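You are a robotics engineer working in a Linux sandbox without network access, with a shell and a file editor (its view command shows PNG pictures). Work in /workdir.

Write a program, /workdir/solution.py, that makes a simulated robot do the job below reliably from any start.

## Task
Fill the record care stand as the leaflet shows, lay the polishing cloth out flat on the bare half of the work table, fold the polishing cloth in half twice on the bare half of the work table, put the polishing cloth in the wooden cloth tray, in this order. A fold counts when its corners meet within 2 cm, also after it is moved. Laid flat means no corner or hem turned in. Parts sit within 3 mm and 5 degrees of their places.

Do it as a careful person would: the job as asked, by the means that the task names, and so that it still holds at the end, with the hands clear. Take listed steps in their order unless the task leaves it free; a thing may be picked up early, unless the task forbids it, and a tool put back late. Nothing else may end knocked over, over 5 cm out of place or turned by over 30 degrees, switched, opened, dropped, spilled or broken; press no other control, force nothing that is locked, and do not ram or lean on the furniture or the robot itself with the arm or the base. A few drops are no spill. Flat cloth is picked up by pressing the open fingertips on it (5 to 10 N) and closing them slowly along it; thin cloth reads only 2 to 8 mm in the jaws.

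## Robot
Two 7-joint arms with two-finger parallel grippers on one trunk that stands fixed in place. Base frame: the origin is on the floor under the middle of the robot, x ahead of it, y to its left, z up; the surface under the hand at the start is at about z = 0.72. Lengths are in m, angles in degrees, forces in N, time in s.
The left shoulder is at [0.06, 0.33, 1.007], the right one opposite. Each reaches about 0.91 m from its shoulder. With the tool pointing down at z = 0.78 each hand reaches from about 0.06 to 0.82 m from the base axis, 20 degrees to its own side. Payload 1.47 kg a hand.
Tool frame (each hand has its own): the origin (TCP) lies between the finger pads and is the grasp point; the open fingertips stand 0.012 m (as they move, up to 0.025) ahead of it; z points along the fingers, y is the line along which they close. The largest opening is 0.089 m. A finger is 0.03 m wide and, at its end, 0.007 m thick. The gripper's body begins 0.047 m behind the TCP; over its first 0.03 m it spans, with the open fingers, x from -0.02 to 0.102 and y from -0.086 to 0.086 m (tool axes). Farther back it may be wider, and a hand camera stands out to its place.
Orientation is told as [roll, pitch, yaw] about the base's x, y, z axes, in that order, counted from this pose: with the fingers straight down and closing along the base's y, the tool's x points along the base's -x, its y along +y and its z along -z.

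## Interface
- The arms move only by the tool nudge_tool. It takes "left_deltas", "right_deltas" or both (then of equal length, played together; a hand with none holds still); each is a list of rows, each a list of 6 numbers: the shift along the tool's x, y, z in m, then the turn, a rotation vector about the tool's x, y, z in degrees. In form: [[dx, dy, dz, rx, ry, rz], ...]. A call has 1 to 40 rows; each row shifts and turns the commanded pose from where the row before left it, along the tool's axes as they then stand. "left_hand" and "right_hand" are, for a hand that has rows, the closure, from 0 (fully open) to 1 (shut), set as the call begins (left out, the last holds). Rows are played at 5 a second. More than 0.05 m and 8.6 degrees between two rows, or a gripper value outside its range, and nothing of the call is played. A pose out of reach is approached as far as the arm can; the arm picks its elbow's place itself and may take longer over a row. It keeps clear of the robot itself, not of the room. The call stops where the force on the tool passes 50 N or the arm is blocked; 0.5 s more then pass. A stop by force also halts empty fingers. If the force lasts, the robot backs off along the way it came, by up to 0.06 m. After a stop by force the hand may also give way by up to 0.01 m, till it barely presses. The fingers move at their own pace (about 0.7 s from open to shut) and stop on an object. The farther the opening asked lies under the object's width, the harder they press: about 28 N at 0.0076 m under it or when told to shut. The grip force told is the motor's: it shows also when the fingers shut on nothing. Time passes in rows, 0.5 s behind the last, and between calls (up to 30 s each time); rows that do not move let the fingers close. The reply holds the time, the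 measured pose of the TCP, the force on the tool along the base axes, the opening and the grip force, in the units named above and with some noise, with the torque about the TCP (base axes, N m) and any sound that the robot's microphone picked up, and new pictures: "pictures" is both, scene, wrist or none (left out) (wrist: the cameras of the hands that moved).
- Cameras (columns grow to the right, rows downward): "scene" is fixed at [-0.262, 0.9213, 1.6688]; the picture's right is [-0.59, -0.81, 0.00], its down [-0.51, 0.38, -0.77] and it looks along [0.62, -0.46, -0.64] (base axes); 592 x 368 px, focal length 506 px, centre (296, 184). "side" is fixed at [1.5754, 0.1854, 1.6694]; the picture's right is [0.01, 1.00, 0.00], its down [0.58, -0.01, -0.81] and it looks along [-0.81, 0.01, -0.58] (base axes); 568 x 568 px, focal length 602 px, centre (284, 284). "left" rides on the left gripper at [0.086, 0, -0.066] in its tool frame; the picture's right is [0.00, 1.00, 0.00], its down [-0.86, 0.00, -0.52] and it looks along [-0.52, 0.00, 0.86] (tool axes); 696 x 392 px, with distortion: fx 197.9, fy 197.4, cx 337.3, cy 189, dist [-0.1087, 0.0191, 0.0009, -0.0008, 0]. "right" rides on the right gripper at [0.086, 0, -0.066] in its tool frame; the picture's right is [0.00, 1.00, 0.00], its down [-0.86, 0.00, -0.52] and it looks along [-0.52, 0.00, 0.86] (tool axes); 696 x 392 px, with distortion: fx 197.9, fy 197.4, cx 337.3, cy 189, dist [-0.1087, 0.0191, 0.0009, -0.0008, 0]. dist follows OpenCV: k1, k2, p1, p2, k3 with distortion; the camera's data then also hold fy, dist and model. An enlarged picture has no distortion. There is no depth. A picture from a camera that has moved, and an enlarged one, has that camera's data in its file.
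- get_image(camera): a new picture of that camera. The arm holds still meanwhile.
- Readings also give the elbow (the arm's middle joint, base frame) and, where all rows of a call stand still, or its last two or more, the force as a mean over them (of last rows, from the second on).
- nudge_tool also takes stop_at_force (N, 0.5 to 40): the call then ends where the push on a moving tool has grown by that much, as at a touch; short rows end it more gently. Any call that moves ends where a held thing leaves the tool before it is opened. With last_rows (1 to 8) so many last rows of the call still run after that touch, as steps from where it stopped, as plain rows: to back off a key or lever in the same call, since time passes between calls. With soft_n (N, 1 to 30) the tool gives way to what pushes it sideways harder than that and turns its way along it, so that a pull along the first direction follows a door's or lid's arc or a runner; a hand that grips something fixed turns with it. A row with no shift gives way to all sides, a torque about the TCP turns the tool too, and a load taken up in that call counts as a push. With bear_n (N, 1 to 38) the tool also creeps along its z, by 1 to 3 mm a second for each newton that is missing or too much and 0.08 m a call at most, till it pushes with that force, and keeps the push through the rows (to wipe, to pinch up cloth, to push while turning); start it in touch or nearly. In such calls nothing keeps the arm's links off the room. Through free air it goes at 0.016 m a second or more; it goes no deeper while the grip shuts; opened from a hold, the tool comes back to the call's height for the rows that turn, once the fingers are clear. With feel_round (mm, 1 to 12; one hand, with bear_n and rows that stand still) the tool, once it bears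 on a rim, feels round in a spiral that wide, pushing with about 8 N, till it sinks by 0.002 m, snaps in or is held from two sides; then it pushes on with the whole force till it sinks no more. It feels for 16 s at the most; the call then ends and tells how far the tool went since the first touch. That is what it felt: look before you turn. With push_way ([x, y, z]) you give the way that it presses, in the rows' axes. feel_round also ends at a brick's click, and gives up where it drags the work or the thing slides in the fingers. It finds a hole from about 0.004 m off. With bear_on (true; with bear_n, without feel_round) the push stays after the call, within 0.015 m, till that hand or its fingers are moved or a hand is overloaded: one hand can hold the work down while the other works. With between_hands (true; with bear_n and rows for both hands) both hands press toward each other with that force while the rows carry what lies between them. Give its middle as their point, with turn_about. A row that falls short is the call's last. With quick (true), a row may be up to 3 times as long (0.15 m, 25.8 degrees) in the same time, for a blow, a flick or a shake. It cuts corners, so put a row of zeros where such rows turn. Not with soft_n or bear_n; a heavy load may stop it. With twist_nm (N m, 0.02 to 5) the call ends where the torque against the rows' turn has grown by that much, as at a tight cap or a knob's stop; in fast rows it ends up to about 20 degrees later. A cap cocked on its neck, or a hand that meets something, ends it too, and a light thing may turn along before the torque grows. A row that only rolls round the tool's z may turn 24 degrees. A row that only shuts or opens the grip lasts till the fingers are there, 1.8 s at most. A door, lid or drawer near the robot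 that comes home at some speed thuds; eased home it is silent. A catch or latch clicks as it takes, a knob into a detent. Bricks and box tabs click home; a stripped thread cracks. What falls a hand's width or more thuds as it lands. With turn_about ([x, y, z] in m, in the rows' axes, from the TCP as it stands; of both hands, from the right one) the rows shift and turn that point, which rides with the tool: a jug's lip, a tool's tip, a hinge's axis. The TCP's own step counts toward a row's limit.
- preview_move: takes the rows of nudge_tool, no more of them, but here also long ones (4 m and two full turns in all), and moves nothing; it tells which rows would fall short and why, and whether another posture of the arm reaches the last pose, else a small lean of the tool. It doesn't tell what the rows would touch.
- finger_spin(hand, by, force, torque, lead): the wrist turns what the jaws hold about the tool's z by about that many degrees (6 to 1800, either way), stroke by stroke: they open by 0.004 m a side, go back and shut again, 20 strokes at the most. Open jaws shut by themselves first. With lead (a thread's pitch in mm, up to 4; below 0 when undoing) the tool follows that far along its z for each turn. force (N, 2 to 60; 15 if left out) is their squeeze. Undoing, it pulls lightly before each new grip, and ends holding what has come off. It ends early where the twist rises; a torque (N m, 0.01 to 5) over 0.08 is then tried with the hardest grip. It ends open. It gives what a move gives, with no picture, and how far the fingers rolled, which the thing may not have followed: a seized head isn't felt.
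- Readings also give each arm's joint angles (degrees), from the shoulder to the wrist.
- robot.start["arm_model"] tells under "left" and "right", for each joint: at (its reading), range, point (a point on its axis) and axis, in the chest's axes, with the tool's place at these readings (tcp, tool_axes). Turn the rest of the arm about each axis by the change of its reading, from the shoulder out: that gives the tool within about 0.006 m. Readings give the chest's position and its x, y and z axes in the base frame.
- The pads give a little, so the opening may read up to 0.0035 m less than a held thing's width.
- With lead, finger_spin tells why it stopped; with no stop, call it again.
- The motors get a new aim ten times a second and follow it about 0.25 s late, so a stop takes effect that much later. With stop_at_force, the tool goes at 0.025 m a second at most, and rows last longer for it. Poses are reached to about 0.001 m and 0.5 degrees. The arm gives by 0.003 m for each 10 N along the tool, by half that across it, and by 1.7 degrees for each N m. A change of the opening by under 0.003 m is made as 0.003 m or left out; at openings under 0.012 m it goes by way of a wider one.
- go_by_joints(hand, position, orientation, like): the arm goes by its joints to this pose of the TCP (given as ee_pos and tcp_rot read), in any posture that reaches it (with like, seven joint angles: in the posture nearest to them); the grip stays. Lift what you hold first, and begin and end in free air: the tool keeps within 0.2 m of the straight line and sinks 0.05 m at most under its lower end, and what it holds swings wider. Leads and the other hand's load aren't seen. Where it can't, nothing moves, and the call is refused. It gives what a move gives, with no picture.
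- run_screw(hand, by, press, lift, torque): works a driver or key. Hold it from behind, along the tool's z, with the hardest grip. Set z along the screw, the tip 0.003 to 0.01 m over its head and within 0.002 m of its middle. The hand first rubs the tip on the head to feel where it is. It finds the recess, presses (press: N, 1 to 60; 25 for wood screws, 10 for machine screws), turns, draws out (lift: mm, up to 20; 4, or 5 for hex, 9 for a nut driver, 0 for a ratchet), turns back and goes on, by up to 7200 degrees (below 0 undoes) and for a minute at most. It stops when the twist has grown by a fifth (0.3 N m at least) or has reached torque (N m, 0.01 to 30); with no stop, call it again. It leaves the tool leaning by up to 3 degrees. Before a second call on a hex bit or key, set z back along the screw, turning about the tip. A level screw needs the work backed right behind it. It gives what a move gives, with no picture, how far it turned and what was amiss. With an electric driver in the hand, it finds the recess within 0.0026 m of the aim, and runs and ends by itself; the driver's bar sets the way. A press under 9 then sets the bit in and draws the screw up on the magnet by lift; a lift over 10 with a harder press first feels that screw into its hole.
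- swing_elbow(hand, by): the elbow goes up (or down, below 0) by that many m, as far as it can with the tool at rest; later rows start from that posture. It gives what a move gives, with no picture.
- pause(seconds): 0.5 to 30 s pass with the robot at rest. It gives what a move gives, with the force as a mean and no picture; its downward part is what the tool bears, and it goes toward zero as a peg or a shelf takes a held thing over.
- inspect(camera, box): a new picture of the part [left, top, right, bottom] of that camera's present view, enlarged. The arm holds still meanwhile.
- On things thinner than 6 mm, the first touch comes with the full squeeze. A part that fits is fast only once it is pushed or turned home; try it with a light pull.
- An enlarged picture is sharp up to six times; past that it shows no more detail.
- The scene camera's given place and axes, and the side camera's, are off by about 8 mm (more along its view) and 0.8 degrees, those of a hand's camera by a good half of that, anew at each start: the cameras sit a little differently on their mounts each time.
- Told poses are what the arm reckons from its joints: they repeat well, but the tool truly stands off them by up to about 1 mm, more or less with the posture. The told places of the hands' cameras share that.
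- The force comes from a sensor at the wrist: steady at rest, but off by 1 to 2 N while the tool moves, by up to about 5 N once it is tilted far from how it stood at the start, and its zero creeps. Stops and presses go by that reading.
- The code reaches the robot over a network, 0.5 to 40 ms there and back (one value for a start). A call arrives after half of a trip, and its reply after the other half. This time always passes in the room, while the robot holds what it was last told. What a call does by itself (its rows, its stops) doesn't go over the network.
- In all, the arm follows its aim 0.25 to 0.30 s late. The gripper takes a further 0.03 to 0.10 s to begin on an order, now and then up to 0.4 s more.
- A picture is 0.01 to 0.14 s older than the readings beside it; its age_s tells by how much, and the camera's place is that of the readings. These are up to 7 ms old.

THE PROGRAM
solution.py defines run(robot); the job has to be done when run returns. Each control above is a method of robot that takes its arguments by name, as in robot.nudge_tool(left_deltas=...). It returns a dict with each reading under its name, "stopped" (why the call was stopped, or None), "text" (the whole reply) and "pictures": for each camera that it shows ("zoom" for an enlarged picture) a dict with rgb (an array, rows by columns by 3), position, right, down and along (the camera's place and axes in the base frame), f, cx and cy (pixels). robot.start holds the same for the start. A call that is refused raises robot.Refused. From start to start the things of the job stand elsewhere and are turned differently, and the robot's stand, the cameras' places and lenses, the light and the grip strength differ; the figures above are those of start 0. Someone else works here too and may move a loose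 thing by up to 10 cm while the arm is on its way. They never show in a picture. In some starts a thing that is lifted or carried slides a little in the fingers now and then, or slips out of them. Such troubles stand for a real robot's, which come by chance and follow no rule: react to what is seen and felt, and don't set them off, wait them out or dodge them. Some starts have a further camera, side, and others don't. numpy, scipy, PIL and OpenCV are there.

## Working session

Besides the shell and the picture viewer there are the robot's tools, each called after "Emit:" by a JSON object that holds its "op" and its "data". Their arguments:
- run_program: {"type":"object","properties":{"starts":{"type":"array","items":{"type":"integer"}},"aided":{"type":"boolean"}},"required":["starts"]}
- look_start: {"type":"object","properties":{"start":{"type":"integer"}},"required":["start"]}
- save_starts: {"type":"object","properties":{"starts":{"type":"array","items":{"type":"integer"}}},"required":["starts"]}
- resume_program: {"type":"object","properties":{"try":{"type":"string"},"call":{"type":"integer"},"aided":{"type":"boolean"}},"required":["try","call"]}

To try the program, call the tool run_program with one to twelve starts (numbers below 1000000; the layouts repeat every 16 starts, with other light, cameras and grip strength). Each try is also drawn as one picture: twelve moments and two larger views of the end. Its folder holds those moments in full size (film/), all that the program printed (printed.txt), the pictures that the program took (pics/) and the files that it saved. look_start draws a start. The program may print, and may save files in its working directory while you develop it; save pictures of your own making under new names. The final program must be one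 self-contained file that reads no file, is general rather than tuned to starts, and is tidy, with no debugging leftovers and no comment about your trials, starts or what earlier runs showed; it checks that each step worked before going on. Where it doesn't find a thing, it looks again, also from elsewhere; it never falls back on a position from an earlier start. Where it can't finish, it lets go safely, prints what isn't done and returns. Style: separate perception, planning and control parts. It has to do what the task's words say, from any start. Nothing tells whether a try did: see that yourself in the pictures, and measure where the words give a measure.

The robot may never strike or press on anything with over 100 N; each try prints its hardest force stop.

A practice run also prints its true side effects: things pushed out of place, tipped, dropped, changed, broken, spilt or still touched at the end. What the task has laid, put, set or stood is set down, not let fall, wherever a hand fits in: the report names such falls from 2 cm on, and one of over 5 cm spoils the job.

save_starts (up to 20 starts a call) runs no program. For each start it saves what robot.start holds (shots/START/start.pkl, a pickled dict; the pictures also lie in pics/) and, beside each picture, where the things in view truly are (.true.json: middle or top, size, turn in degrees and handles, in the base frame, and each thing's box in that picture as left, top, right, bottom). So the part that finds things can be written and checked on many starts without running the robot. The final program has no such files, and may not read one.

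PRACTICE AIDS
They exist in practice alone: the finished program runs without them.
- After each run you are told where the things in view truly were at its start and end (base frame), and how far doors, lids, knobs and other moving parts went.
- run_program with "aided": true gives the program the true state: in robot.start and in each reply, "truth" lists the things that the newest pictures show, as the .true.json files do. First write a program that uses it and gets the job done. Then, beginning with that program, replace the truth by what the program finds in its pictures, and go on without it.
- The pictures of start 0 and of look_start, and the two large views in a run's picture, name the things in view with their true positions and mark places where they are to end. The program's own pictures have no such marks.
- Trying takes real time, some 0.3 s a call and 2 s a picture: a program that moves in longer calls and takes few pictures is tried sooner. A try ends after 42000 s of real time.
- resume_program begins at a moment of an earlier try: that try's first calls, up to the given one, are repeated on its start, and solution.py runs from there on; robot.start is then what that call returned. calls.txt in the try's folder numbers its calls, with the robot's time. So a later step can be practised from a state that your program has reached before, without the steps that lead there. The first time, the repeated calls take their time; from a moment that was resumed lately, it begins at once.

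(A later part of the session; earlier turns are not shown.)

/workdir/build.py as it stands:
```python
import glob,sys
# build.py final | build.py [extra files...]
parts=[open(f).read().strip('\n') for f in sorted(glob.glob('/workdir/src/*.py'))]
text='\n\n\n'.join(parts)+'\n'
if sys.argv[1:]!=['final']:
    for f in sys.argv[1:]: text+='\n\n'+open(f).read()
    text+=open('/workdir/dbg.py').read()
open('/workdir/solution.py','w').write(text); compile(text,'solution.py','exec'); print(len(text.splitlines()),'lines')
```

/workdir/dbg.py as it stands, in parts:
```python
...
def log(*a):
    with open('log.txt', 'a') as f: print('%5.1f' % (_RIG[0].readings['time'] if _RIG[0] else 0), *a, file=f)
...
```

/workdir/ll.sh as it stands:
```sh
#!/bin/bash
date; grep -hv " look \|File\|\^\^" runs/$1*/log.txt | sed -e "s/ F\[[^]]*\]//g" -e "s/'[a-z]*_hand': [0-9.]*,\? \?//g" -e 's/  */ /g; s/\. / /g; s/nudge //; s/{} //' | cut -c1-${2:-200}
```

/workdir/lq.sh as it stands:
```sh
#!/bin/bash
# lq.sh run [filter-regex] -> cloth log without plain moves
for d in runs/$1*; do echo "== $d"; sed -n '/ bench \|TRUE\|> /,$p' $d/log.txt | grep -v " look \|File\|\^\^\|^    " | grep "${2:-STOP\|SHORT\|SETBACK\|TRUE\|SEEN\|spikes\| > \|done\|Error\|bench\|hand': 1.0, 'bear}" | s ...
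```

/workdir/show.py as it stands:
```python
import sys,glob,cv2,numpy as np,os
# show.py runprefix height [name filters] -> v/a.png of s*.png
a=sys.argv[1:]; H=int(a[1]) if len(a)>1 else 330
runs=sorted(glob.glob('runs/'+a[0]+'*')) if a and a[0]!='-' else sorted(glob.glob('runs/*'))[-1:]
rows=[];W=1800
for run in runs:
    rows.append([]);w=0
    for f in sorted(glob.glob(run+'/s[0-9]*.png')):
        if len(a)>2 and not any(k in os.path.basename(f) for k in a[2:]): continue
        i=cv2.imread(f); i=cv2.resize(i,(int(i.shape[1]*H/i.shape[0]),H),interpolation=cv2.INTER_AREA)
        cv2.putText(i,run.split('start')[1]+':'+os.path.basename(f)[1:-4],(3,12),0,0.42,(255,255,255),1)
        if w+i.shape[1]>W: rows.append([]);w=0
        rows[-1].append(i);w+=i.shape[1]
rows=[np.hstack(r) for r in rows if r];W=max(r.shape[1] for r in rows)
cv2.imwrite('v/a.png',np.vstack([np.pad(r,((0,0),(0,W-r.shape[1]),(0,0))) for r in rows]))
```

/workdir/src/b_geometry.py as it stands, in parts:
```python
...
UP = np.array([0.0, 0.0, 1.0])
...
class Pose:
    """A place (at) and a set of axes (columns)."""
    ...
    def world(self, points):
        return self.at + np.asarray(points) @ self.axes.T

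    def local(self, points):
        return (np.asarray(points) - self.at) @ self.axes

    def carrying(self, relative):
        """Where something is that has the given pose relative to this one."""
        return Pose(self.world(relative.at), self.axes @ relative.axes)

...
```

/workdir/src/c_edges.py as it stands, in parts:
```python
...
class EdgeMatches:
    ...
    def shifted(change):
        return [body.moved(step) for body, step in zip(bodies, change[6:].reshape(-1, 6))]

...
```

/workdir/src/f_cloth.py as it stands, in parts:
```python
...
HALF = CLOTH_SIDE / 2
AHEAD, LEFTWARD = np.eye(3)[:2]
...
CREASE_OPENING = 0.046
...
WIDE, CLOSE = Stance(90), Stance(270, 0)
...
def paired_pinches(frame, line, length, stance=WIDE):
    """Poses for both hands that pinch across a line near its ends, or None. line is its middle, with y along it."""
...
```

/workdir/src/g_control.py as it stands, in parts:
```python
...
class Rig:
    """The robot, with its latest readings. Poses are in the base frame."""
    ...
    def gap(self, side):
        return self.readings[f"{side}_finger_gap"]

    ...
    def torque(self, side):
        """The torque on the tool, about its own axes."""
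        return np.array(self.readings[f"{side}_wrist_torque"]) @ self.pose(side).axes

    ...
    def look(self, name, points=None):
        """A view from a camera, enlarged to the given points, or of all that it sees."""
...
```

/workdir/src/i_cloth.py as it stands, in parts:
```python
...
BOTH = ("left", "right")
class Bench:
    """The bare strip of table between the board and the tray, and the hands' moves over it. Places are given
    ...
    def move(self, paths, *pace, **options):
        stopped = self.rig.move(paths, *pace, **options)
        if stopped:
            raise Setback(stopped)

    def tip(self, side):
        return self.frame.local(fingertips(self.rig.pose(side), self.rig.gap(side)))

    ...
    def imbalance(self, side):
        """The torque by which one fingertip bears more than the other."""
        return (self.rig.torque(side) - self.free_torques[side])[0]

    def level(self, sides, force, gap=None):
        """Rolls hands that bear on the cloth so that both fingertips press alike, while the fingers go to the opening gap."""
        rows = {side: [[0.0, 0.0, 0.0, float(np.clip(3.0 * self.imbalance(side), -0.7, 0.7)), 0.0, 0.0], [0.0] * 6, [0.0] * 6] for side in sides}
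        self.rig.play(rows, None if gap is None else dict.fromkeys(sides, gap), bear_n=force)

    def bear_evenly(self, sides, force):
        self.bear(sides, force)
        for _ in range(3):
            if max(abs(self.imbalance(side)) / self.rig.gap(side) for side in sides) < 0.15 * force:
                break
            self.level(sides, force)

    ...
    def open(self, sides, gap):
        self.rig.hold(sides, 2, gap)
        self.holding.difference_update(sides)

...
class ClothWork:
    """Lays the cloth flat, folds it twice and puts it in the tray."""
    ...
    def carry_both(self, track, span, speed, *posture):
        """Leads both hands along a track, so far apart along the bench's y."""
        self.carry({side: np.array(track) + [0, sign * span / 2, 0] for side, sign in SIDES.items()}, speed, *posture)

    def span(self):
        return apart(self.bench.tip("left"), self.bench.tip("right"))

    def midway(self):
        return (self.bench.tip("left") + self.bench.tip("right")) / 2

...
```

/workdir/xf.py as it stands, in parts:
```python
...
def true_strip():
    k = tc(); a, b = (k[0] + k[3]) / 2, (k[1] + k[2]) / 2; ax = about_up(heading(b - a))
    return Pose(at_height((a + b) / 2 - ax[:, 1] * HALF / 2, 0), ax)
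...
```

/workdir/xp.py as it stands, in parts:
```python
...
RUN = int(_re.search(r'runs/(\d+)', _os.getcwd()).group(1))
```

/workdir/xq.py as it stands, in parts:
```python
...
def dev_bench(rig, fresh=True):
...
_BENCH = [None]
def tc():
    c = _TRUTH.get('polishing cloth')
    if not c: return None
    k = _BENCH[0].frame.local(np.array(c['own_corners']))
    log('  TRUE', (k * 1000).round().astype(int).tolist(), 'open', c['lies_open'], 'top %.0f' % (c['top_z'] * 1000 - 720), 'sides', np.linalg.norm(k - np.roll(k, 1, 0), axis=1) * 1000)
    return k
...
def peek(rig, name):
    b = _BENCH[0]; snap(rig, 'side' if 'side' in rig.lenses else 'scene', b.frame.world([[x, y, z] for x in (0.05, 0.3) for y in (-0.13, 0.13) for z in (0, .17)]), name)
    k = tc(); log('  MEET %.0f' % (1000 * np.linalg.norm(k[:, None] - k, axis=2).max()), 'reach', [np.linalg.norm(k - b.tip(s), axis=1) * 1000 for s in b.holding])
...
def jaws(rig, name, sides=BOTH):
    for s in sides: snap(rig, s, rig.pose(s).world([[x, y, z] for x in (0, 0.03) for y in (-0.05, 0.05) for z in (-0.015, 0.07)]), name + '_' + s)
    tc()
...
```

```bash
cd /workdir; ./ll.sh 061 200 | grep "^2[34].*#" | head -12
cat >> xf.py <<'E'
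def lens(rig, tag):
    rig.look('scene', _BENCH[0].frame.world([[0, 0, 0], [.3, .1, .1]])); k = _BENCH[0].frame.local(np.array(_TRUTH['polishing cloth']['own_corners'])) * 1000
    t = [_BENCH[0].tip(s) * 1000 for s in BOTH]
    log('  LEN', tag, 'top %.0f bot %.0f' % (k[1, 0] - k[0, 0], k[2, 0] - k[3, 0]), 'mid %.0f %.0f' % ((k[1, 0] + k[0, 0]) / 2, (k[2, 0] + k[3, 0]) / 2), 'tips', t[0], t[1], 'gaps %.1f %.1f' % tuple(rig.gap(s) * 1000 for s in BOTH), 'imb %.0f %.0f' % tuple(_BENCH[0].imbalance(s) * 1000 for s in BOTH))
Bench.level = _lv
def trial(c, off, force, last, steps=(0.038, 0.03, 0.022), opening=0.046):
    b, rig = c.bench, c.rig
    poses = paired_pinches(b.frame, true_strip().carrying(Pose([off, 0, 0])), HALF, CLOSE)
    b.move({s: [p.shifted(UP * 0.03), p.shifted(UP * 0.004)] for s, p in poses.items()}, 0.07, dict.fromkeys(BOTH, opening))
    b.free_torques = {s: rig.torque(s) for s in BOTH}; lens(rig, 'hover'); b.holding.update(BOTH)
    b.bear_evenly(BOTH, force); lens(rig, 'bear')
    for g in steps: b.level(BOTH, force, g); lens(rig, g)
    if last < force: b.level(BOTH, last); lens(rig, 'ease')
    b.level(BOTH, last, 0.0); lens(rig, 'shut')
    c.carry_both([c.midway() + UP * 0.06, c.midway() + UP * 0.16], c.span() - 0.001, 0.15, CLOSE); c.peek('hang')
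E
cat > e1.py <<'E'
def run(robot):
    rig = Rig(robot); b = dev_bench(rig, False)
    c = ClothWork(rig, b)
    c.peek('start')
    trial(c, *{65: (0, 10, 3), 66: (-0.003, 16, 3), 67: (0.003, 16, 3), 68: (0.003, 10, 10)}[RUN])
E
python build.py xp.py xq.py xf.py e1.py; sed -n '110,116p' runs/061_start8/calls.txt
```

```text
243.3 #2 40 l [546.8 257.7 778.4] [ -0.4 0.2 -86.8] gap 46.3 g0 r [554.5 -4.3 776.6] [ 0.2 0.2 93.2] gap 46.3 g0 
244.1 #3 1 l [547.2 257.5 778.4] [ -0.3 0.2 -86.9] gap 46.3 g0 r [554 -4.1 776.7] [ 0.2 0.2 93.2] gap 46.3 g0 
247.0 #4 12 l [547.6 184.3 747.2] [ 0.1 0.1 -86.8] gap 46.3 g0 r [554.3 68.5 747 ] [-0.2 -0.1 92.8] gap 46.3 g0 
248.0 #5 2 {'bear_n': 10} r [554.9 69.7 744.5] [-0.2 -0.3 92.9] gap 46.8 g2 
249.7 #6 3 {'bear_n': 10} r [556.5 70.1 744.5] [ 0.2 -0.5 92.7] gap 46.1 g1 
2083 lines
110 234.7 s inspect
111 234.8 s inspect
112 243.3 s nudge_tool
113 244.1 s nudge_tool
114 247.0 s nudge_tool
115 248.0 s nudge_tool
116 249.7 s nudge_tool
```

Emit:
{"op": "resume_program", "data": {"try": "061_start8", "call": 113, "aided": true}}

```text
start 8: the program ran to its end; ended at 259 s after 19 calls; force stops 0; side effects: rc cloth is still touched; picture: runs/065_start8/film.png
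truly, at the start (base frame, m): record wash bottle middle [0.53, 0.565, 0.8], turned -90.0 degrees; stylus fluid vial middle [0.45, 0.385, 0.78], turned -90.0 degrees; record weight middle [0.525, 0.48, 0.766], turned -90.0 degrees; single adaptor middle [0.448, 0.446, 0.754], turned -90.0 degrees; velvet record brush middle [0.447, 0.546, 0.763], turned -86.0 degrees; bubble level middle [0.52, 0.395, 0.757], turned -90.0 degrees; polishing cloth middle [0.554, 0.185, 0.742], its own corners [[0.574, 0.163, 0.721], [0.636, 0.118, 0.725], [0.55, 0.224, 0.721], [0.448, 0.206, 0.721]], 21% lying open; bare half of the work table top [0.65, 0.41, 0.72], turned -90.0 degrees; tray top [0.509, -0.18, 0.725], turned -92.0 degrees; wooden cloth tray middle [0.509, -0.18, 0.731], turned -92.0 degrees; cream care board middle [0.565, 0.48, 0.734], turned -90.0 degrees
truly, at the end (base frame, m): record wash bottle middle [0.53, 0.565, 0.8], turned -90.0 degrees; stylus fluid vial middle [0.45, 0.385, 0.78], turned -90.0 degrees; record weight middle [0.525, 0.48, 0.766], turned -90.0 degrees; single adaptor middle [0.448, 0.446, 0.754], turned -90.0 degrees; velvet record brush middle [0.447, 0.546, 0.763], turned -86.0 degrees; bubble level middle [0.52, 0.395, 0.757], turned -90.0 degrees; polishing cloth middle [0.551, 0.122, 0.805], its own corners [[0.533, 0.208, 0.744], [0.549, 0.193, 0.74], [0.577, 0.168, 0.721], [0.51, 0.152, 0.721]], 9% lying open; bare half of the work table top [0.65, 0.41, 0.72], turned -90.0 degrees; tray top [0.509, -0.18, 0.725], turned -92.0 degrees; wooden cloth tray middle [0.509, -0.18, 0.731], turned -92.0 degrees; cream care board middle [0.565, 0.48, 0.734], turned -90.0 degrees; record care stand middle [0.65, 0.48, 0.76], turned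 -90.0 degrees; leaflet middle [0.884, 0.372, 0.853], turned -76.0 degrees; badge press plunger middle [0.92, -0.09, 0.857], slid to -0.0 (shut 0.0, open 0.031); pin badge middle [0.748, -0.259, 0.727], turned -97.0 degrees; badge die slide middle [0.909, -0.09, 0.742], slid to 0.0 (shut 0.0, open 0.1)
truly, parts that move: badge die slide slides from 0 (shut) to 100 (open) mm: 0 at the start, 0 to 0 on the way, 0 at the end; badge press plunger slides from 0 (shut) to 31 (open) mm: -0 at the start, -0 to -0 on the way, -0 at the end
```

Emit:
{"op": "resume_program", "data": {"try": "061_start8", "call": 113, "aided": true}}

```text
start 8: the program ran to its end; ended at 258 s after 17 calls; force stops 0; side effects: rc cloth is still touched; picture: runs/066_start8/film.png
truly, at the start (base frame, m): record wash bottle middle [0.53, 0.565, 0.8], turned -90.0 degrees; stylus fluid vial middle [0.45, 0.385, 0.78], turned -90.0 degrees; record weight middle [0.525, 0.48, 0.766], turned -90.0 degrees; single adaptor middle [0.448, 0.446, 0.754], turned -90.0 degrees; velvet record brush middle [0.447, 0.546, 0.763], turned -86.0 degrees; bubble level middle [0.52, 0.395, 0.757], turned -90.0 degrees; polishing cloth middle [0.554, 0.185, 0.742], its own corners [[0.574, 0.163, 0.721], [0.636, 0.118, 0.725], [0.55, 0.224, 0.721], [0.448, 0.206, 0.721]], 21% lying open; bare half of the work table top [0.65, 0.41, 0.72], turned -90.0 degrees; tray top [0.509, -0.18, 0.725], turned -92.0 degrees; wooden cloth tray middle [0.509, -0.18, 0.731], turned -92.0 degrees; cream care board middle [0.565, 0.48, 0.734], turned -90.0 degrees
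truly, at the end (base frame, m): record wash bottle middle [0.53, 0.565, 0.8], turned -90.0 degrees; stylus fluid vial middle [0.45, 0.385, 0.78], turned -90.0 degrees; record weight middle [0.525, 0.48, 0.766], turned -90.0 degrees; single adaptor middle [0.448, 0.446, 0.754], turned -90.0 degrees; velvet record brush middle [0.447, 0.546, 0.763], turned -86.0 degrees; bubble level middle [0.52, 0.395, 0.757], turned -90.0 degrees; polishing cloth middle [0.548, 0.123, 0.805], its own corners [[0.532, 0.205, 0.741], [0.533, 0.193, 0.74], [0.574, 0.169, 0.721], [0.511, 0.16, 0.721]], 8% lying open; bare half of the work table top [0.65, 0.41, 0.72], turned -90.0 degrees; tray top [0.509, -0.18, 0.725], turned -92.0 degrees; wooden cloth tray middle [0.509, -0.18, 0.731], turned -92.0 degrees; cream care board middle [0.565, 0.48, 0.734], turned -90.0 degrees; record care stand middle [0.65, 0.48, 0.76], turned -90.0 degrees; leaflet middle [0.884, 0.372, 0.853], turned -76.0 degrees; badge press plunger middle [0.92, -0.09, 0.857], slid to -0.0 (shut 0.0, open 0.031); pin badge middle [0.748, -0.259, 0.727], turned -97.0 degrees; badge die slide middle [0.909, -0.09, 0.742], slid to 0.0 (shut 0.0, open 0.1)
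truly, parts that move: badge die slide slides from 0 (shut) to 100 (open) mm: 0 at the start, 0 to 0 on the way, 0 at the end; badge press plunger slides from 0 (shut) to 31 (open) mm: -0 at the start, -0 to -0 on the way, -0 at the end
```

Emit:
{"op": "resume_program", "data": {"try": "061_start8", "call": 113, "aided": true}}

```text
start 8: the program ran to its end; ended at 257 s after 17 calls; force stops 0; side effects: rc cloth is still touched; picture: runs/067_start8/film.png
truly, at the start (base frame, m): record wash bottle middle [0.53, 0.565, 0.8], turned -90.0 degrees; stylus fluid vial middle [0.45, 0.385, 0.78], turned -90.0 degrees; record weight middle [0.525, 0.48, 0.766], turned -90.0 degrees; single adaptor middle [0.448, 0.446, 0.754], turned -90.0 degrees; velvet record brush middle [0.447, 0.546, 0.763], turned -86.0 degrees; bubble level middle [0.52, 0.395, 0.757], turned -90.0 degrees; polishing cloth middle [0.554, 0.185, 0.742], its own corners [[0.574, 0.163, 0.721], [0.636, 0.118, 0.725], [0.55, 0.224, 0.721], [0.448, 0.206, 0.721]], 21% lying open; bare half of the work table top [0.65, 0.41, 0.72], turned -90.0 degrees; tray top [0.509, -0.18, 0.725], turned -92.0 degrees; wooden cloth tray middle [0.509, -0.18, 0.731], turned -92.0 degrees; cream care board middle [0.565, 0.48, 0.734], turned -90.0 degrees
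truly, at the end (base frame, m): record wash bottle middle [0.53, 0.565, 0.8], turned -90.0 degrees; stylus fluid vial middle [0.45, 0.385, 0.78], turned -90.0 degrees; record weight middle [0.525, 0.48, 0.766], turned -90.0 degrees; single adaptor middle [0.448, 0.446, 0.754], turned -90.0 degrees; velvet record brush middle [0.447, 0.546, 0.763], turned -86.0 degrees; bubble level middle [0.52, 0.395, 0.757], turned -90.0 degrees; polishing cloth middle [0.553, 0.126, 0.807], its own corners [[0.54, 0.207, 0.743], [0.567, 0.197, 0.741], [0.574, 0.185, 0.721], [0.52, 0.158, 0.721]], 8% lying open; bare half of the work table top [0.65, 0.41, 0.72], turned -90.0 degrees; tray top [0.509, -0.18, 0.725], turned -92.0 degrees; wooden cloth tray middle [0.509, -0.18, 0.731], turned -92.0 degrees; cream care board middle [0.565, 0.48, 0.734], turned -90.0 degrees; record care stand middle [0.65, 0.48, 0.76], turned -90.0 degrees; leaflet middle [0.884, 0.372, 0.853], turned -76.0 degrees; badge press plunger middle [0.92, -0.09, 0.857], slid to -0.0 (shut 0.0, open 0.031); pin badge middle [0.748, -0.259, 0.727], turned -97.0 degrees; badge die slide middle [0.909, -0.09, 0.742], slid to 0.0 (shut 0.0, open 0.1)
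truly, parts that move: badge die slide slides from 0 (shut) to 100 (open) mm: 0 at the start, 0 to 0 on the way, 0 at the end; badge press plunger slides from 0 (shut) to 31 (open) mm: -0 at the start, -0 to -0 on the way, -0 at the end
```

Emit:
{"op": "resume_program", "data": {"try": "061_start8", "call": 113, "aided": true}}

```text
start 8: the program ran to its end; ended at 258 s after 16 calls; force stops 0; side effects: rc cloth is still touched; picture: runs/068_start8/film.png
truly, at the start (base frame, m): record wash bottle middle [0.53, 0.565, 0.8], turned -90.0 degrees; stylus fluid vial middle [0.45, 0.385, 0.78], turned -90.0 degrees; record weight middle [0.525, 0.48, 0.766], turned -90.0 degrees; single adaptor middle [0.448, 0.446, 0.754], turned -90.0 degrees; velvet record brush middle [0.447, 0.546, 0.763], turned -86.0 degrees; bubble level middle [0.52, 0.395, 0.757], turned -90.0 degrees; polishing cloth middle [0.554, 0.185, 0.742], its own corners [[0.574, 0.163, 0.721], [0.636, 0.118, 0.725], [0.55, 0.224, 0.721], [0.448, 0.206, 0.721]], 21% lying open; bare half of the work table top [0.65, 0.41, 0.72], turned -90.0 degrees; tray top [0.509, -0.18, 0.725], turned -92.0 degrees; wooden cloth tray middle [0.509, -0.18, 0.731], turned -92.0 degrees; cream care board middle [0.565, 0.48, 0.734], turned -90.0 degrees
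truly, at the end (base frame, m): record wash bottle middle [0.53, 0.565, 0.8], turned -90.0 degrees; stylus fluid vial middle [0.45, 0.385, 0.78], turned -90.0 degrees; record weight middle [0.525, 0.48, 0.766], turned -90.0 degrees; single adaptor middle [0.448, 0.446, 0.754], turned -90.0 degrees; velvet record brush middle [0.447, 0.546, 0.763], turned -86.0 degrees; bubble level middle [0.52, 0.395, 0.757], turned -90.0 degrees; polishing cloth middle [0.554, 0.134, 0.807], its own corners [[0.545, 0.209, 0.739], [0.562, 0.197, 0.735], [0.559, 0.21, 0.733], [0.548, 0.208, 0.736]], 5% lying open; bare half of the work table top [0.65, 0.41, 0.72], turned -90.0 degrees; tray top [0.509, -0.18, 0.725], turned -92.0 degrees; wooden cloth tray middle [0.509, -0.18, 0.731], turned -92.0 degrees; cream care board middle [0.565, 0.48, 0.734], turned -90.0 degrees; record care stand middle [0.65, 0.48, 0.76], turned -90.0 degrees; leaflet middle [0.884, 0.372, 0.853], turned -76.0 degrees; badge press plunger middle [0.92, -0.09, 0.857], slid to -0.0 (shut 0.0, open 0.031); pin badge middle [0.748, -0.259, 0.727], turned -97.0 degrees; badge die slide middle [0.909, -0.09, 0.742], slid to 0.0 (shut 0.0, open 0.1)
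truly, parts that move: badge die slide slides from 0 (shut) to 100 (open) mm: 0 at the start, 0 to 0 on the way, 0 at the end; badge press plunger slides from 0 (shut) to 31 (open) mm: -0 at the start, -0 to -0 on the way, -0 at the end
```

```bash
cd /workdir; for r in 065 066 067 068; do ./lq.sh $r "MEET.*\[\[\|MEET.*array\|LEN\|STOP\|Error\|done\|SHORT" 170; done
```

```text
== runs/065_start8
247.1 LEN hover top 309 bot 311 mid 176 176 tips [177.6 37.7 4 ] [184.6 -77.8 4 ] gaps 46.3 46.3 imb 0 0
250.9 LEN bear top 303 bot 305 mid 179 180 tips [179.9 37.2 1.1] [186.2 -76.2 1.5] gaps 46.1 43.5 imb -3 60
252.1 LEN 0.038 top 301 bot 303 mid 180 181 tips [180.7 37.3 1.3] [187 -75.8 1.5] gaps 36.4 36.0 imb 86 39
253.3 LEN 0.03 top 293 bot 296 mid 180 182 tips [180 37 1.2] [186.4 -75.1 1.3] gaps 27.2 28.8 imb 59 -39
254.5 LEN 0.022 top 284 bot 288 mid 181 182 tips [180.1 36.8 1.2] [186.5 -74.8 1.4] gaps 20.0 18.8 imb -15 52
255.7 LEN ease top 282 bot 287 mid 180 181 tips [178.4 37.2 1.7] [185.3 -75.9 1.7] gaps 19.6 18.8 imb 10 62
256.9 LEN shut top 276 bot 287 mid 179 181 tips [177.4 37.7 1.5] [184.6 -76.8 1.6] gaps 2.0 3.6 imb -9 31
259.4 MEET 69 reach [[194.8, 186.5, 188.6, 183.5]), [140.3, 141.2, 162.6, 168.4])]
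259.4 done real 283
== runs/066_start8
247.1 LEN hover top 309 bot 311 mid 176 176 tips [174.4 37.8 3.5] [181.2 -78 3.8] gaps 46.3 46.3 imb 0 0
248.9 LEN bear top 305 bot 308 mid 181 182 tips [178.1 36.7 0.8] [184.7 -75.2 1.1] gaps 46.8 46.8 imb -15 78
250.1 LEN 0.038 top 300 bot 302 mid 183 183 tips [179 36.5 1 ] [184.8 -74.7 1.3] gaps 37.9 36.4 imb -9 -143
251.3 LEN 0.03 top 290 bot 293 mid 183 183 tips [179.8 36.6 1 ] [185.6 -74.1 1.5] gaps 28.8 27.2 imb 51 -74
252.5 LEN 0.022 top 284 bot 286 mid 182 183 tips [179.1 36.1 1.3] [185 -73.8 1.6] gaps 18.8 19.6 imb 163 -139
253.7 LEN ease top 283 bot 286 mid 180 182 tips [176.8 37.1 1.5] [182.8 -76.5 1.6] gaps 18.8 19.6 imb -81 40
254.9 LEN shut top 278 bot 286 mid 178 181 tips [175.2 37.4 1.5] [182.5 -76.8 1.6] gaps 2.0 2.8 imb -22 20
257.5 MEET 64 reach [[141.7, 141.2, 161.8, 165.3]), [194.3, 186.7, 188.6, 186.1])]
257.5 done real 244
== runs/067_start8
247.1 LEN hover top 309 bot 311 mid 176 176 tips [180.6 37.8 3.6] [187.5 -77.8 3.9] gaps 46.3 46.3 imb 0 0
248.6 LEN bear top 305 bot 306 mid 181 182 tips [184 36.9 0.8] [190.4 -75 1.2] gaps 47.2 46.8 imb -64 -30
249.8 LEN 0.038 top 300 bot 302 mid 184 184 tips [185.3 37.3 1 ] [191.1 -74.6 1.3] gaps 38.4 37.7 imb -4 -41
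251.0 LEN 0.03 top 290 bot 292 mid 183 184 tips [185.1 37.4 1.1] [191.1 -73.9 1.3] gaps 27.6 28.4 imb 96 -133
252.2 LEN 0.022 top 283 bot 286 mid 182 183 tips [185 37.2 1.3] [190 -73.8 1.5] gaps 20.4 18.3 imb 101 -81
253.4 LEN ease top 282 bot 285 mid 181 181 tips [182.1 37.8 1.7] [189 -75.2 1.6] gaps 20.0 18.3 imb -50 41
254.6 LEN shut top 277 bot 281 mid 179 180 tips [180.9 38 1.9] [187.9 -76.3 1.7] gaps 2.4 2.8 imb -40 40
257.2 MEET 64 reach [[193.8, 188.3, 196.9, 184.3]), [140.6, 141.1, 161.1, 165.8])]
257.2 done real 240
== runs/068_start8
247.1 LEN hover top 309 bot 311 mid 176 176 tips [180.6 37.8 3.6] [187.5 -77.8 3.9] gaps 46.3 46.3 imb 0 0
250.3 LEN bear top 307 bot 308 mid 180 181 tips [183.1 37.5 1.1] [189.7 -75.5 1.5] gaps 46.3 46.1 imb 27 51
251.5 LEN 0.038 top 301 bot 302 mid 181 182 tips [183.5 37.5 1.4] [189.6 -75.5 1.7] gaps 36.8 35.1 imb -4 -48
252.7 LEN 0.03 top 293 bot 295 mid 180 180 tips [183.1 37.4 1.2] [189.8 -75.4 1.7] gaps 27.2 28.8 imb 97 44
253.8 LEN 0.022 top 286 bot 287 mid 179 179 tips [182.4 37.4 1.2] [189.8 -75.3 1.6] gaps 19.6 19.2 imb 28 41
255.1 LEN shut top 276 bot 280 mid 181 181 tips [181.9 37.7 1.3] [188.3 -75.1 1.4] gaps 4.3 3.2 imb -33 -9
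257.6 MEET 22 reach [[139.4, 141.5, 145.1, 141.9]), [194 , 188.2, 198.6, 195.2])]
257.6 done real 222
```

```bash
cd /workdir
python - <<'E'
s=open('xf.py').read()
s=s.replace('''    b.level(BOTH, last, 0.0); lens(rig, 'shut')
''','''    jaws(rig, 'before', ['left'])
    b.level(BOTH, last, 0.0); lens(rig, 'shut'); jaws(rig, 'shut', ['left'])
    if rig.gap('left') < 0.0029:
        for g in (0.03, 0.022, 0.014, 0): b.level(BOTH, force, g); lens(rig, g)
        jaws(rig, 'again', ['left'])
''').replace("c.peek('hang')\n","c.peek('hang'); lens(rig, 'hang'); jaws(rig, 'hang', ['left'])\n")
open('xf.py','w').write(s)
E
cat > e1.py <<'E'
def run(robot):
    rig = Rig(robot); b = dev_bench(rig, False)
    c = ClothWork(rig, b); S = (0.038, 0.03, 0.022, 0.014)
    c.peek('start')
    trial(c, *{69: (0, 15, 15, S), 70: (-0.003, 15, 15, S), 71: (-0.003, 10, 10, S), 72: (0, 10, 3)}[RUN])
E
python build.py xp.py xq.py xf.py e1.py
```

```text
2087 lines
```

Emit:
{"op": "resume_program", "data": {"try": "061_start8", "call": 113, "aided": true}}

```text
start 8: the program ran to its end; ended at 258 s after 21 calls; force stops 0; side effects: rc cloth is still touched; picture: runs/069_start8/film.png
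truly, at the start (base frame, m): record wash bottle middle [0.53, 0.565, 0.8], turned -90.0 degrees; stylus fluid vial middle [0.45, 0.385, 0.78], turned -90.0 degrees; record weight middle [0.525, 0.48, 0.766], turned -90.0 degrees; single adaptor middle [0.448, 0.446, 0.754], turned -90.0 degrees; velvet record brush middle [0.447, 0.546, 0.763], turned -86.0 degrees; bubble level middle [0.52, 0.395, 0.757], turned -90.0 degrees; polishing cloth middle [0.554, 0.185, 0.742], its own corners [[0.574, 0.163, 0.721], [0.636, 0.118, 0.725], [0.55, 0.224, 0.721], [0.448, 0.206, 0.721]], 21% lying open; bare half of the work table top [0.65, 0.41, 0.72], turned -90.0 degrees; tray top [0.509, -0.18, 0.725], turned -92.0 degrees; wooden cloth tray middle [0.509, -0.18, 0.731], turned -92.0 degrees; cream care board middle [0.565, 0.48, 0.734], turned -90.0 degrees
truly, at the end (base frame, m): record wash bottle middle [0.53, 0.565, 0.8], turned -90.0 degrees; stylus fluid vial middle [0.45, 0.385, 0.78], turned -90.0 degrees; record weight middle [0.525, 0.48, 0.766], turned -90.0 degrees; single adaptor middle [0.448, 0.446, 0.754], turned -90.0 degrees; velvet record brush middle [0.447, 0.546, 0.763], turned -86.0 degrees; bubble level middle [0.52, 0.395, 0.757], turned -90.0 degrees; polishing cloth middle [0.552, 0.125, 0.797], its own corners [[0.533, 0.21, 0.736], [0.554, 0.187, 0.731], [0.595, 0.173, 0.721], [0.506, 0.159, 0.721]], 10% lying open; bare half of the work table top [0.65, 0.41, 0.72], turned -90.0 degrees; tray top [0.509, -0.18, 0.725], turned -92.0 degrees; wooden cloth tray middle [0.509, -0.18, 0.731], turned -92.0 degrees; cream care board middle [0.565, 0.48, 0.734], turned -90.0 degrees; record care stand middle [0.65, 0.48, 0.76], turned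 -90.0 degrees; leaflet middle [0.884, 0.372, 0.853], turned -76.0 degrees; badge press plunger middle [0.92, -0.09, 0.857], slid to -0.0 (shut 0.0, open 0.031); pin badge middle [0.748, -0.259, 0.727], turned -97.0 degrees; badge die slide middle [0.909, -0.09, 0.742], slid to 0.0 (shut 0.0, open 0.1)
truly, parts that move: badge die slide slides from 0 (shut) to 100 (open) mm: 0 at the start, 0 to 0 on the way, 0 at the end; badge press plunger slides from 0 (shut) to 31 (open) mm: -0 at the start, -0 to -0 on the way, -0 at the end
```

Emit:
{"op": "resume_program", "data": {"try": "061_start8", "call": 113, "aided": true}}

```text
start 8: the program ran to its end; ended at 257 s after 21 calls; force stops 0; side effects: rc cloth is still touched; picture: runs/070_start8/film.png
truly, at the start (base frame, m): record wash bottle middle [0.53, 0.565, 0.8], turned -90.0 degrees; stylus fluid vial middle [0.45, 0.385, 0.78], turned -90.0 degrees; record weight middle [0.525, 0.48, 0.766], turned -90.0 degrees; single adaptor middle [0.448, 0.446, 0.754], turned -90.0 degrees; velvet record brush middle [0.447, 0.546, 0.763], turned -86.0 degrees; bubble level middle [0.52, 0.395, 0.757], turned -90.0 degrees; polishing cloth middle [0.554, 0.185, 0.742], its own corners [[0.574, 0.163, 0.721], [0.636, 0.118, 0.725], [0.55, 0.224, 0.721], [0.448, 0.206, 0.721]], 21% lying open; bare half of the work table top [0.65, 0.41, 0.72], turned -90.0 degrees; tray top [0.509, -0.18, 0.725], turned -92.0 degrees; wooden cloth tray middle [0.509, -0.18, 0.731], turned -92.0 degrees; cream care board middle [0.565, 0.48, 0.734], turned -90.0 degrees
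truly, at the end (base frame, m): record wash bottle middle [0.53, 0.565, 0.8], turned -90.0 degrees; stylus fluid vial middle [0.45, 0.385, 0.78], turned -90.0 degrees; record weight middle [0.525, 0.48, 0.766], turned -90.0 degrees; single adaptor middle [0.448, 0.446, 0.754], turned -90.0 degrees; velvet record brush middle [0.447, 0.546, 0.763], turned -86.0 degrees; bubble level middle [0.52, 0.395, 0.757], turned -90.0 degrees; polishing cloth middle [0.549, 0.127, 0.796], its own corners [[0.53, 0.209, 0.734], [0.541, 0.196, 0.73], [0.581, 0.187, 0.721], [0.511, 0.168, 0.721]], 10% lying open; bare half of the work table top [0.65, 0.41, 0.72], turned -90.0 degrees; tray top [0.509, -0.18, 0.725], turned -92.0 degrees; wooden cloth tray middle [0.509, -0.18, 0.731], turned -92.0 degrees; cream care board middle [0.565, 0.48, 0.734], turned -90.0 degrees; record care stand middle [0.65, 0.48, 0.76], turned -90.0 degrees; leaflet middle [0.884, 0.372, 0.853], turned -76.0 degrees; badge press plunger middle [0.92, -0.09, 0.857], slid to -0.0 (shut 0.0, open 0.031); pin badge middle [0.748, -0.259, 0.727], turned -97.0 degrees; badge die slide middle [0.909, -0.09, 0.742], slid to 0.0 (shut 0.0, open 0.1)
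truly, parts that move: badge die slide slides from 0 (shut) to 100 (open) mm: 0 at the start, 0 to 0 on the way, 0 at the end; badge press plunger slides from 0 (shut) to 31 (open) mm: -0 at the start, -0 to -0 on the way, -0 at the end
```

Emit:
{"op": "resume_program", "data": {"try": "061_start8", "call": 113, "aided": true}}

```text
start 8: the program ran to its end; ended at 265 s after 31 calls; force stops 0; side effects: rc cloth is still touched; picture: runs/071_start8/film.png
truly, at the start (base frame, m): record wash bottle middle [0.53, 0.565, 0.8], turned -90.0 degrees; stylus fluid vial middle [0.45, 0.385, 0.78], turned -90.0 degrees; record weight middle [0.525, 0.48, 0.766], turned -90.0 degrees; single adaptor middle [0.448, 0.446, 0.754], turned -90.0 degrees; velvet record brush middle [0.447, 0.546, 0.763], turned -86.0 degrees; bubble level middle [0.52, 0.395, 0.757], turned -90.0 degrees; polishing cloth middle [0.554, 0.185, 0.742], its own corners [[0.574, 0.163, 0.721], [0.636, 0.118, 0.725], [0.55, 0.224, 0.721], [0.448, 0.206, 0.721]], 21% lying open; bare half of the work table top [0.65, 0.41, 0.72], turned -90.0 degrees; tray top [0.509, -0.18, 0.725], turned -92.0 degrees; wooden cloth tray middle [0.509, -0.18, 0.731], turned -92.0 degrees; cream care board middle [0.565, 0.48, 0.734], turned -90.0 degrees
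truly, at the end (base frame, m): record wash bottle middle [0.53, 0.565, 0.8], turned -90.0 degrees; stylus fluid vial middle [0.45, 0.385, 0.78], turned -90.0 degrees; record weight middle [0.525, 0.48, 0.766], turned -90.0 degrees; single adaptor middle [0.448, 0.446, 0.754], turned -90.0 degrees; velvet record brush middle [0.447, 0.546, 0.763], turned -86.0 degrees; bubble level middle [0.52, 0.395, 0.757], turned -90.0 degrees; polishing cloth middle [0.55, 0.124, 0.8], its own corners [[0.538, 0.208, 0.737], [0.543, 0.193, 0.734], [0.583, 0.176, 0.721], [0.516, 0.165, 0.721]], 9% lying open; bare half of the work table top [0.65, 0.41, 0.72], turned -90.0 degrees; tray top [0.509, -0.18, 0.725], turned -92.0 degrees; wooden cloth tray middle [0.509, -0.18, 0.731], turned -92.0 degrees; cream care board middle [0.565, 0.48, 0.734], turned -90.0 degrees; record care stand middle [0.65, 0.48, 0.76], turned -90.0 degrees; leaflet middle [0.884, 0.372, 0.853], turned -76.0 degrees; badge press plunger middle [0.92, -0.09, 0.857], slid to -0.0 (shut 0.0, open 0.031); pin badge middle [0.748, -0.259, 0.727], turned -97.0 degrees; badge die slide middle [0.909, -0.09, 0.742], slid to 0.0 (shut 0.0, open 0.1)
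truly, parts that move: badge die slide slides from 0 (shut) to 100 (open) mm: 0 at the start, 0 to 0 on the way, 0 at the end; badge press plunger slides from 0 (shut) to 31 (open) mm: -0 at the start, -0 to -0 on the way, -0 at the end
```

Emit:
{"op": "resume_program", "data": {"try": "061_start8", "call": 113, "aided": true}}

```text
start 8: the program ran to its end; ended at 262 s after 24 calls; force stops 0; side effects: rc cloth is still touched; picture: runs/072_start8/film.png
truly, at the start (base frame, m): record wash bottle middle [0.53, 0.565, 0.8], turned -90.0 degrees; stylus fluid vial middle [0.45, 0.385, 0.78], turned -90.0 degrees; record weight middle [0.525, 0.48, 0.766], turned -90.0 degrees; single adaptor middle [0.448, 0.446, 0.754], turned -90.0 degrees; velvet record brush middle [0.447, 0.546, 0.763], turned -86.0 degrees; bubble level middle [0.52, 0.395, 0.757], turned -90.0 degrees; polishing cloth middle [0.554, 0.185, 0.742], its own corners [[0.574, 0.163, 0.721], [0.636, 0.118, 0.725], [0.55, 0.224, 0.721], [0.448, 0.206, 0.721]], 21% lying open; bare half of the work table top [0.65, 0.41, 0.72], turned -90.0 degrees; tray top [0.509, -0.18, 0.725], turned -92.0 degrees; wooden cloth tray middle [0.509, -0.18, 0.731], turned -92.0 degrees; cream care board middle [0.565, 0.48, 0.734], turned -90.0 degrees
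truly, at the end (base frame, m): record wash bottle middle [0.53, 0.565, 0.8], turned -90.0 degrees; stylus fluid vial middle [0.45, 0.385, 0.78], turned -90.0 degrees; record weight middle [0.525, 0.48, 0.766], turned -90.0 degrees; single adaptor middle [0.448, 0.446, 0.754], turned -90.0 degrees; velvet record brush middle [0.447, 0.546, 0.763], turned -86.0 degrees; bubble level middle [0.52, 0.395, 0.757], turned -90.0 degrees; polishing cloth middle [0.55, 0.131, 0.812], its own corners [[0.533, 0.202, 0.743], [0.563, 0.198, 0.742], [0.559, 0.209, 0.738], [0.53, 0.19, 0.737]], 7% lying open; bare half of the work table top [0.65, 0.41, 0.72], turned -90.0 degrees; tray top [0.509, -0.18, 0.725], turned -92.0 degrees; wooden cloth tray middle [0.509, -0.18, 0.731], turned -92.0 degrees; cream care board middle [0.565, 0.48, 0.734], turned -90.0 degrees; record care stand middle [0.65, 0.48, 0.76], turned -90.0 degrees; leaflet middle [0.884, 0.372, 0.853], turned -76.0 degrees; badge press plunger middle [0.92, -0.09, 0.857], slid to -0.0 (shut 0.0, open 0.031); pin badge middle [0.748, -0.259, 0.727], turned -97.0 degrees; badge die slide middle [0.909, -0.09, 0.742], slid to 0.0 (shut 0.0, open 0.1)
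truly, parts that move: badge die slide slides from 0 (shut) to 100 (open) mm: 0 at the start, 0 to 0 on the way, 0 at the end; badge press plunger slides from 0 (shut) to 31 (open) mm: -0 at the start, -0 to -0 on the way, -0 at the end
```

```bash
cd /workdir; for r in 069 070 071 072; do ./lq.sh $r "MEET.*array\|LEN\|STOP\|Error\|done\|SHORT" 170 | grep -v "hover\|0.038" | sed 's/tips.*gaps/gaps/'; done; python show.py 0[67][9012] 230 before shut again hang; ls runs | tail -4
```

```text
== runs/069_start8
248.7 LEN bear top 304 bot 306 mid 182 183 gaps 46.8 46.8 imb -22 -1
251.1 LEN 0.03 top 292 bot 294 mid 183 184 gaps 28.8 26.7 imb 117 -141
252.3 LEN 0.022 top 286 bot 290 mid 182 184 gaps 19.6 20.0 imb 88 -130
253.5 LEN 0.014 top 277 bot 287 mid 182 185 gaps 12.5 11.2 imb 68 -88
254.8 LEN shut top 272 bot 287 mid 183 185 gaps 3.6 3.6 imb 43 31
257.4 MEET 90 reach [[139.6, 140.7, 157.4, 159.4]), [194.4, 181.6, 185.9, 179.9])]
257.4 LEN hang top 23 bot 89 mid 172 180 gaps 2.0 3.6 imb 1 2
257.4 done real 201
== runs/070_start8
248.6 LEN bear top 308 bot 309 mid 181 181 gaps 46.8 46.3 imb 85 22
251.0 LEN 0.03 top 291 bot 294 mid 181 183 gaps 26.5 28.4 imb 143 -70
252.2 LEN 0.022 top 286 bot 288 mid 181 182 gaps 20.0 18.3 imb 54 -130
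253.3 LEN 0.014 top 276 bot 281 mid 181 181 gaps 12.0 12.7 imb 71 71
254.6 LEN shut top 276 bot 281 mid 181 181 gaps 3.6 4.1 imb 3 -35
257.3 MEET 73 reach [[193.7, 186.6, 190.1, 180.5]), [140.1, 141 , 152.6, 155.1])]
257.3 LEN hang top 11 bot 70 mid 165 176 gaps 2.0 3.6 imb 40 -18
257.3 done real 301
== runs/071_start8
250.7 LEN bear top 304 bot 307 mid 179 179 gaps 44.0 44.8 imb 56 60
253.6 LEN 0.03 top 288 bot 291 mid 180 180 gaps 30.0 27.6 imb 76 -91
254.8 LEN 0.022 top 281 bot 284 mid 179 180 gaps 20.4 20.0 imb 6 -42
256.0 LEN 0.014 top 275 bot 280 mid 179 180 gaps 10.8 12.5 imb 18 20
257.2 LEN shut top 276 bot 280 mid 179 180 gaps 2.4 4.1 imb 26 42
258.5 LEN 0.03 top 297 bot 301 mid 181 182 gaps 30.4 30.4 imb -1 -2
260.1 LEN 0.022 top 294 bot 299 mid 180 181 gaps 20.9 19.6 imb -30 -21
261.3 LEN 0.014 top 287 bot 293 mid 179 180 gaps 11.2 12.0 imb 19 19
262.5 LEN 0 top 277 bot 286 mid 178 181 gaps 2.4 4.3 imb 27 50
265.1 MEET 68 reach [[194.6, 186.9, 189.1, 182.8]), [140.5, 141.3, 157.7, 158.6])]
265.1 LEN hang top 8 bot 67 mid 170 179 gaps 2.4 4.3 imb -60 31
265.1 done real 313
== runs/072_start8
252.6 LEN bear top 305 bot 307 mid 179 179 gaps 44.4 44.8 imb 79 -28
255.5 LEN 0.03 top 288 bot 291 mid 180 180 gaps 30.0 28.0 imb -23 22
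256.7 LEN 0.022 top 281 bot 283 mid 179 180 gaps 18.3 19.2 imb 19 -75
257.9 LEN ease top 280 bot 282 mid 179 180 gaps 18.1 18.8 imb -99 32
259.1 LEN shut top 273 bot 279 mid 176 178 gaps 5.6 3.6 imb -66 24
261.8 MEET 40 reach [[192.9, 189.2, 199.6, 189 ]), [139.8, 139.3, 144.4, 145.1])]
261.8 LEN hang top 35 bot 35 mid 177 174 gaps 2.0 3.6 imb -60 22
261.8 done real 232
069_start8
070_start8
071_start8
072_start8
```

```bash
cd /workdir && python - <<'E'
import glob,cv2,numpy as np
rows=[]
for r in ('069','070','071','072'):
    fs=sorted(glob.glob('runs/%s*/s*_left.png'%r)); fs=[f for f in fs if 'again' not in f]
    ims=[]
    for f in fs:
        i=cv2.imread(f); h,w=i.shape[:2]; c=i[0:int(h*.62),int(w*.3):int(w*.7)]; c=cv2.resize(c,(420,int(420*c.shape[0]/c.shape[1])))
        cv2.putText(c,r+f.split('/')[-1][4:-9],(3,14),0,.5,(255,255,255),1); ims.append(c[:300])
    rows.append(np.hstack(ims))
cv2.imwrite('v/a.png',np.vstack(rows))
E
```

```text
(no output)
```

View /workdir/v/a.png

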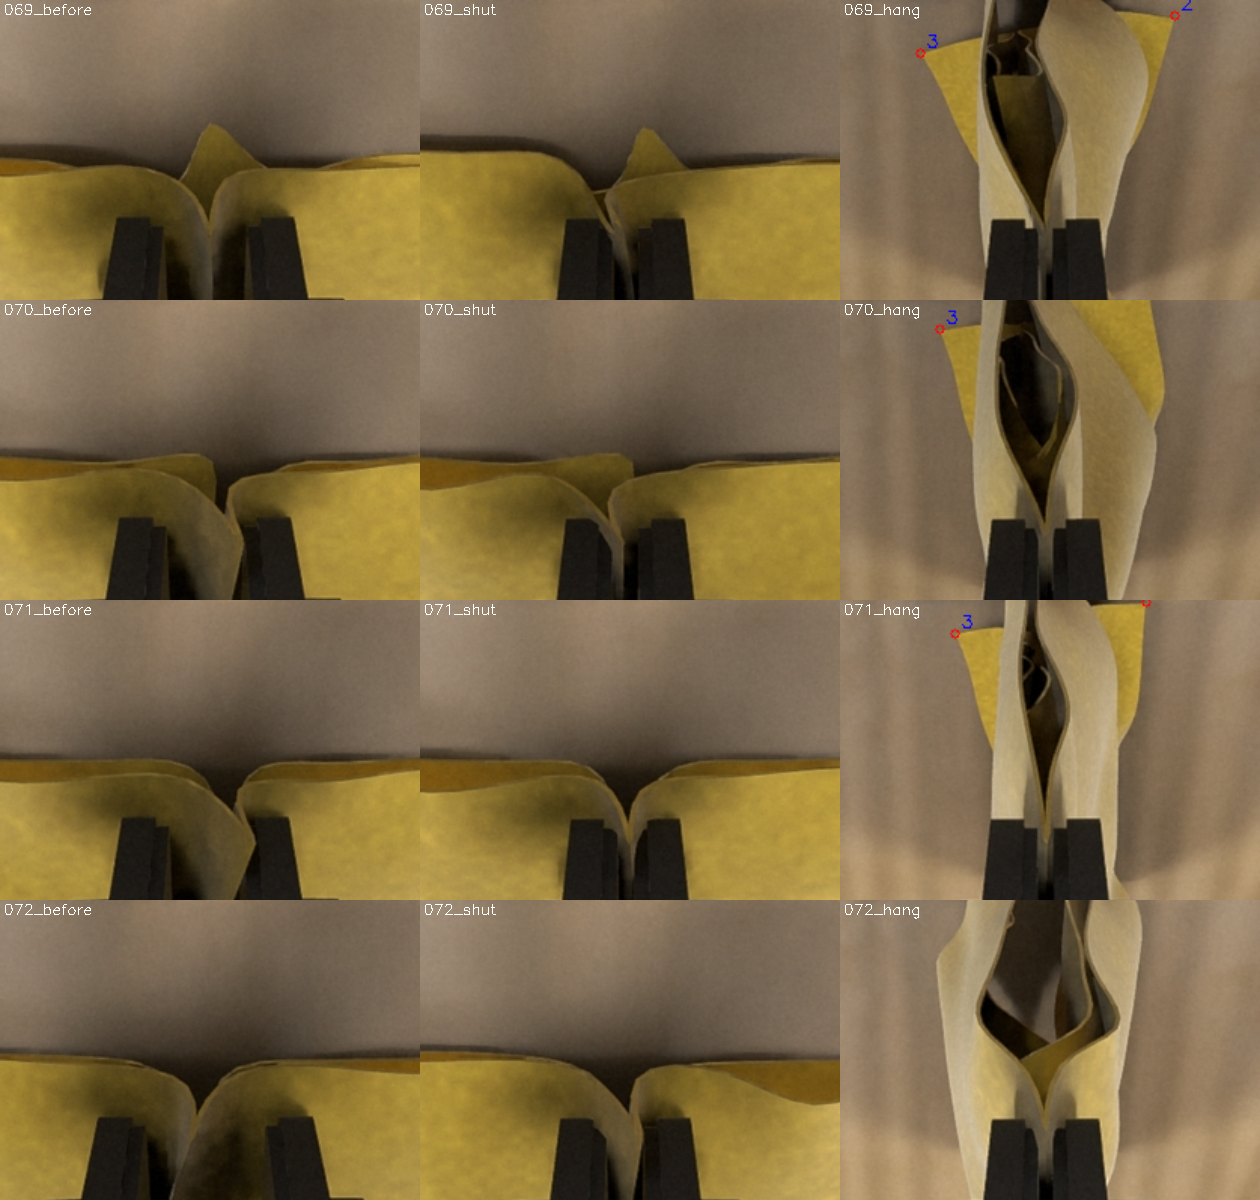

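```bash
cd /workdir
cat >> xf.py <<'E'
def trial2(c, off, force, opening, step=0.01, first=None):
    global CREASE_OPENING
    b, rig = c.bench, c.rig; CREASE_OPENING = opening
    poses = paired_pinches(b.frame, true_strip().carrying(Pose([off, 0, 0])), HALF, CLOSE)
    b.move({s: [p.shifted(UP * 0.03), p.shifted(UP * 0.004)] for s, p in poses.items()}, 0.07, dict.fromkeys(BOTH, opening))
    b.free_torques = {s: rig.torque(s) for s in BOTH}; b.holding.update(BOTH)
    b.bear_evenly(BOTH, force); lens(rig, 'bear')
    for i, g in enumerate(np.arange(opening - step, 0.015, -step)):
        b.level(BOTH, force, g)
        if i % 2: lens(rig, round(g, 3)); jaws(rig, 'g%.0f' % (g * 1000), ['left'])
    b.level(BOTH, force, 0.0); lens(rig, 'shut'); jaws(rig, 'shut', ['left'])
    lay(c, opening / 2)
def lay(c, ridge):
    b, rig = c.bench, c.rig
    span, lane = c.span() - 0.001, c.midway() * LEFTWARD
    c.carry_both([c.midway() + UP * 0.06, c.midway() + UP * 0.16, lane + [-0.04, 0, 0.16]], span, 0.15, CLOSE)
    c.peek('hang'); lens(rig, 'hang'); jaws(rig, 'hang', ['left'])
    c.carry_both(lane + [[-0.04, 0, 0.06], [0.0, 0, 0.03], [0.05, 0, 0.012], [0.16, 0, 0.005]], span, 0.12, CLOSE); c.peek('laid')
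    b.open(BOTH, 0.018)
    c.carry_both(lane + [[0.165, 0, 0.6 * ridge], [0.169 + 0.6 * ridge, 0, 0.5 * ridge], [0.173 + 0.8 * ridge, 0, 0.0015]], span, 0.06, CLOSE)
    c.carry_both([c.midway() + UP * 0.1], span, 0.15, CLOSE); c.peek('end'); jaws(rig, 'end', ['left'])
E
cat > e1.py <<'E'
def run(robot):
    rig = Rig(robot); b = dev_bench(rig, False)
    c = ClothWork(rig, b)
    c.peek('start')
    trial2(c, *{73: (0, 8, 0.08), 74: (-0.003, 8, 0.08), 75: (0.003, 8, 0.08)}[RUN])
E
python build.py xp.py xq.py xf.py e1.py
cat > jw.py <<'E'
import glob,cv2,numpy as np,sys
rows=[]
for r in sys.argv[1:]:
    ims=[]
    for f in sorted(glob.glob('runs/%s*/s*_left.png'%r)):
        i=cv2.imread(f); h,w=i.shape[:2]; c=i[0:int(h*.8),int(w*.25):int(w*.75)]; c=cv2.resize(c,(250,int(250*c.shape[0]/c.shape[1])),interpolation=cv2.INTER_AREA)
        cv2.putText(c,r+f.split('/')[-1][4:-9],(3,14),0,.5,(255,255,255),1); ims.append(c[:220])
    rows.append(np.hstack(ims))
W=max(r.shape[1] for r in rows)
cv2.imwrite('v/a.png',np.vstack([np.pad(r,((0,0),(0,W-r.shape[1]),(0,0))) for r in rows]))
E
```

```text
2108 lines
```

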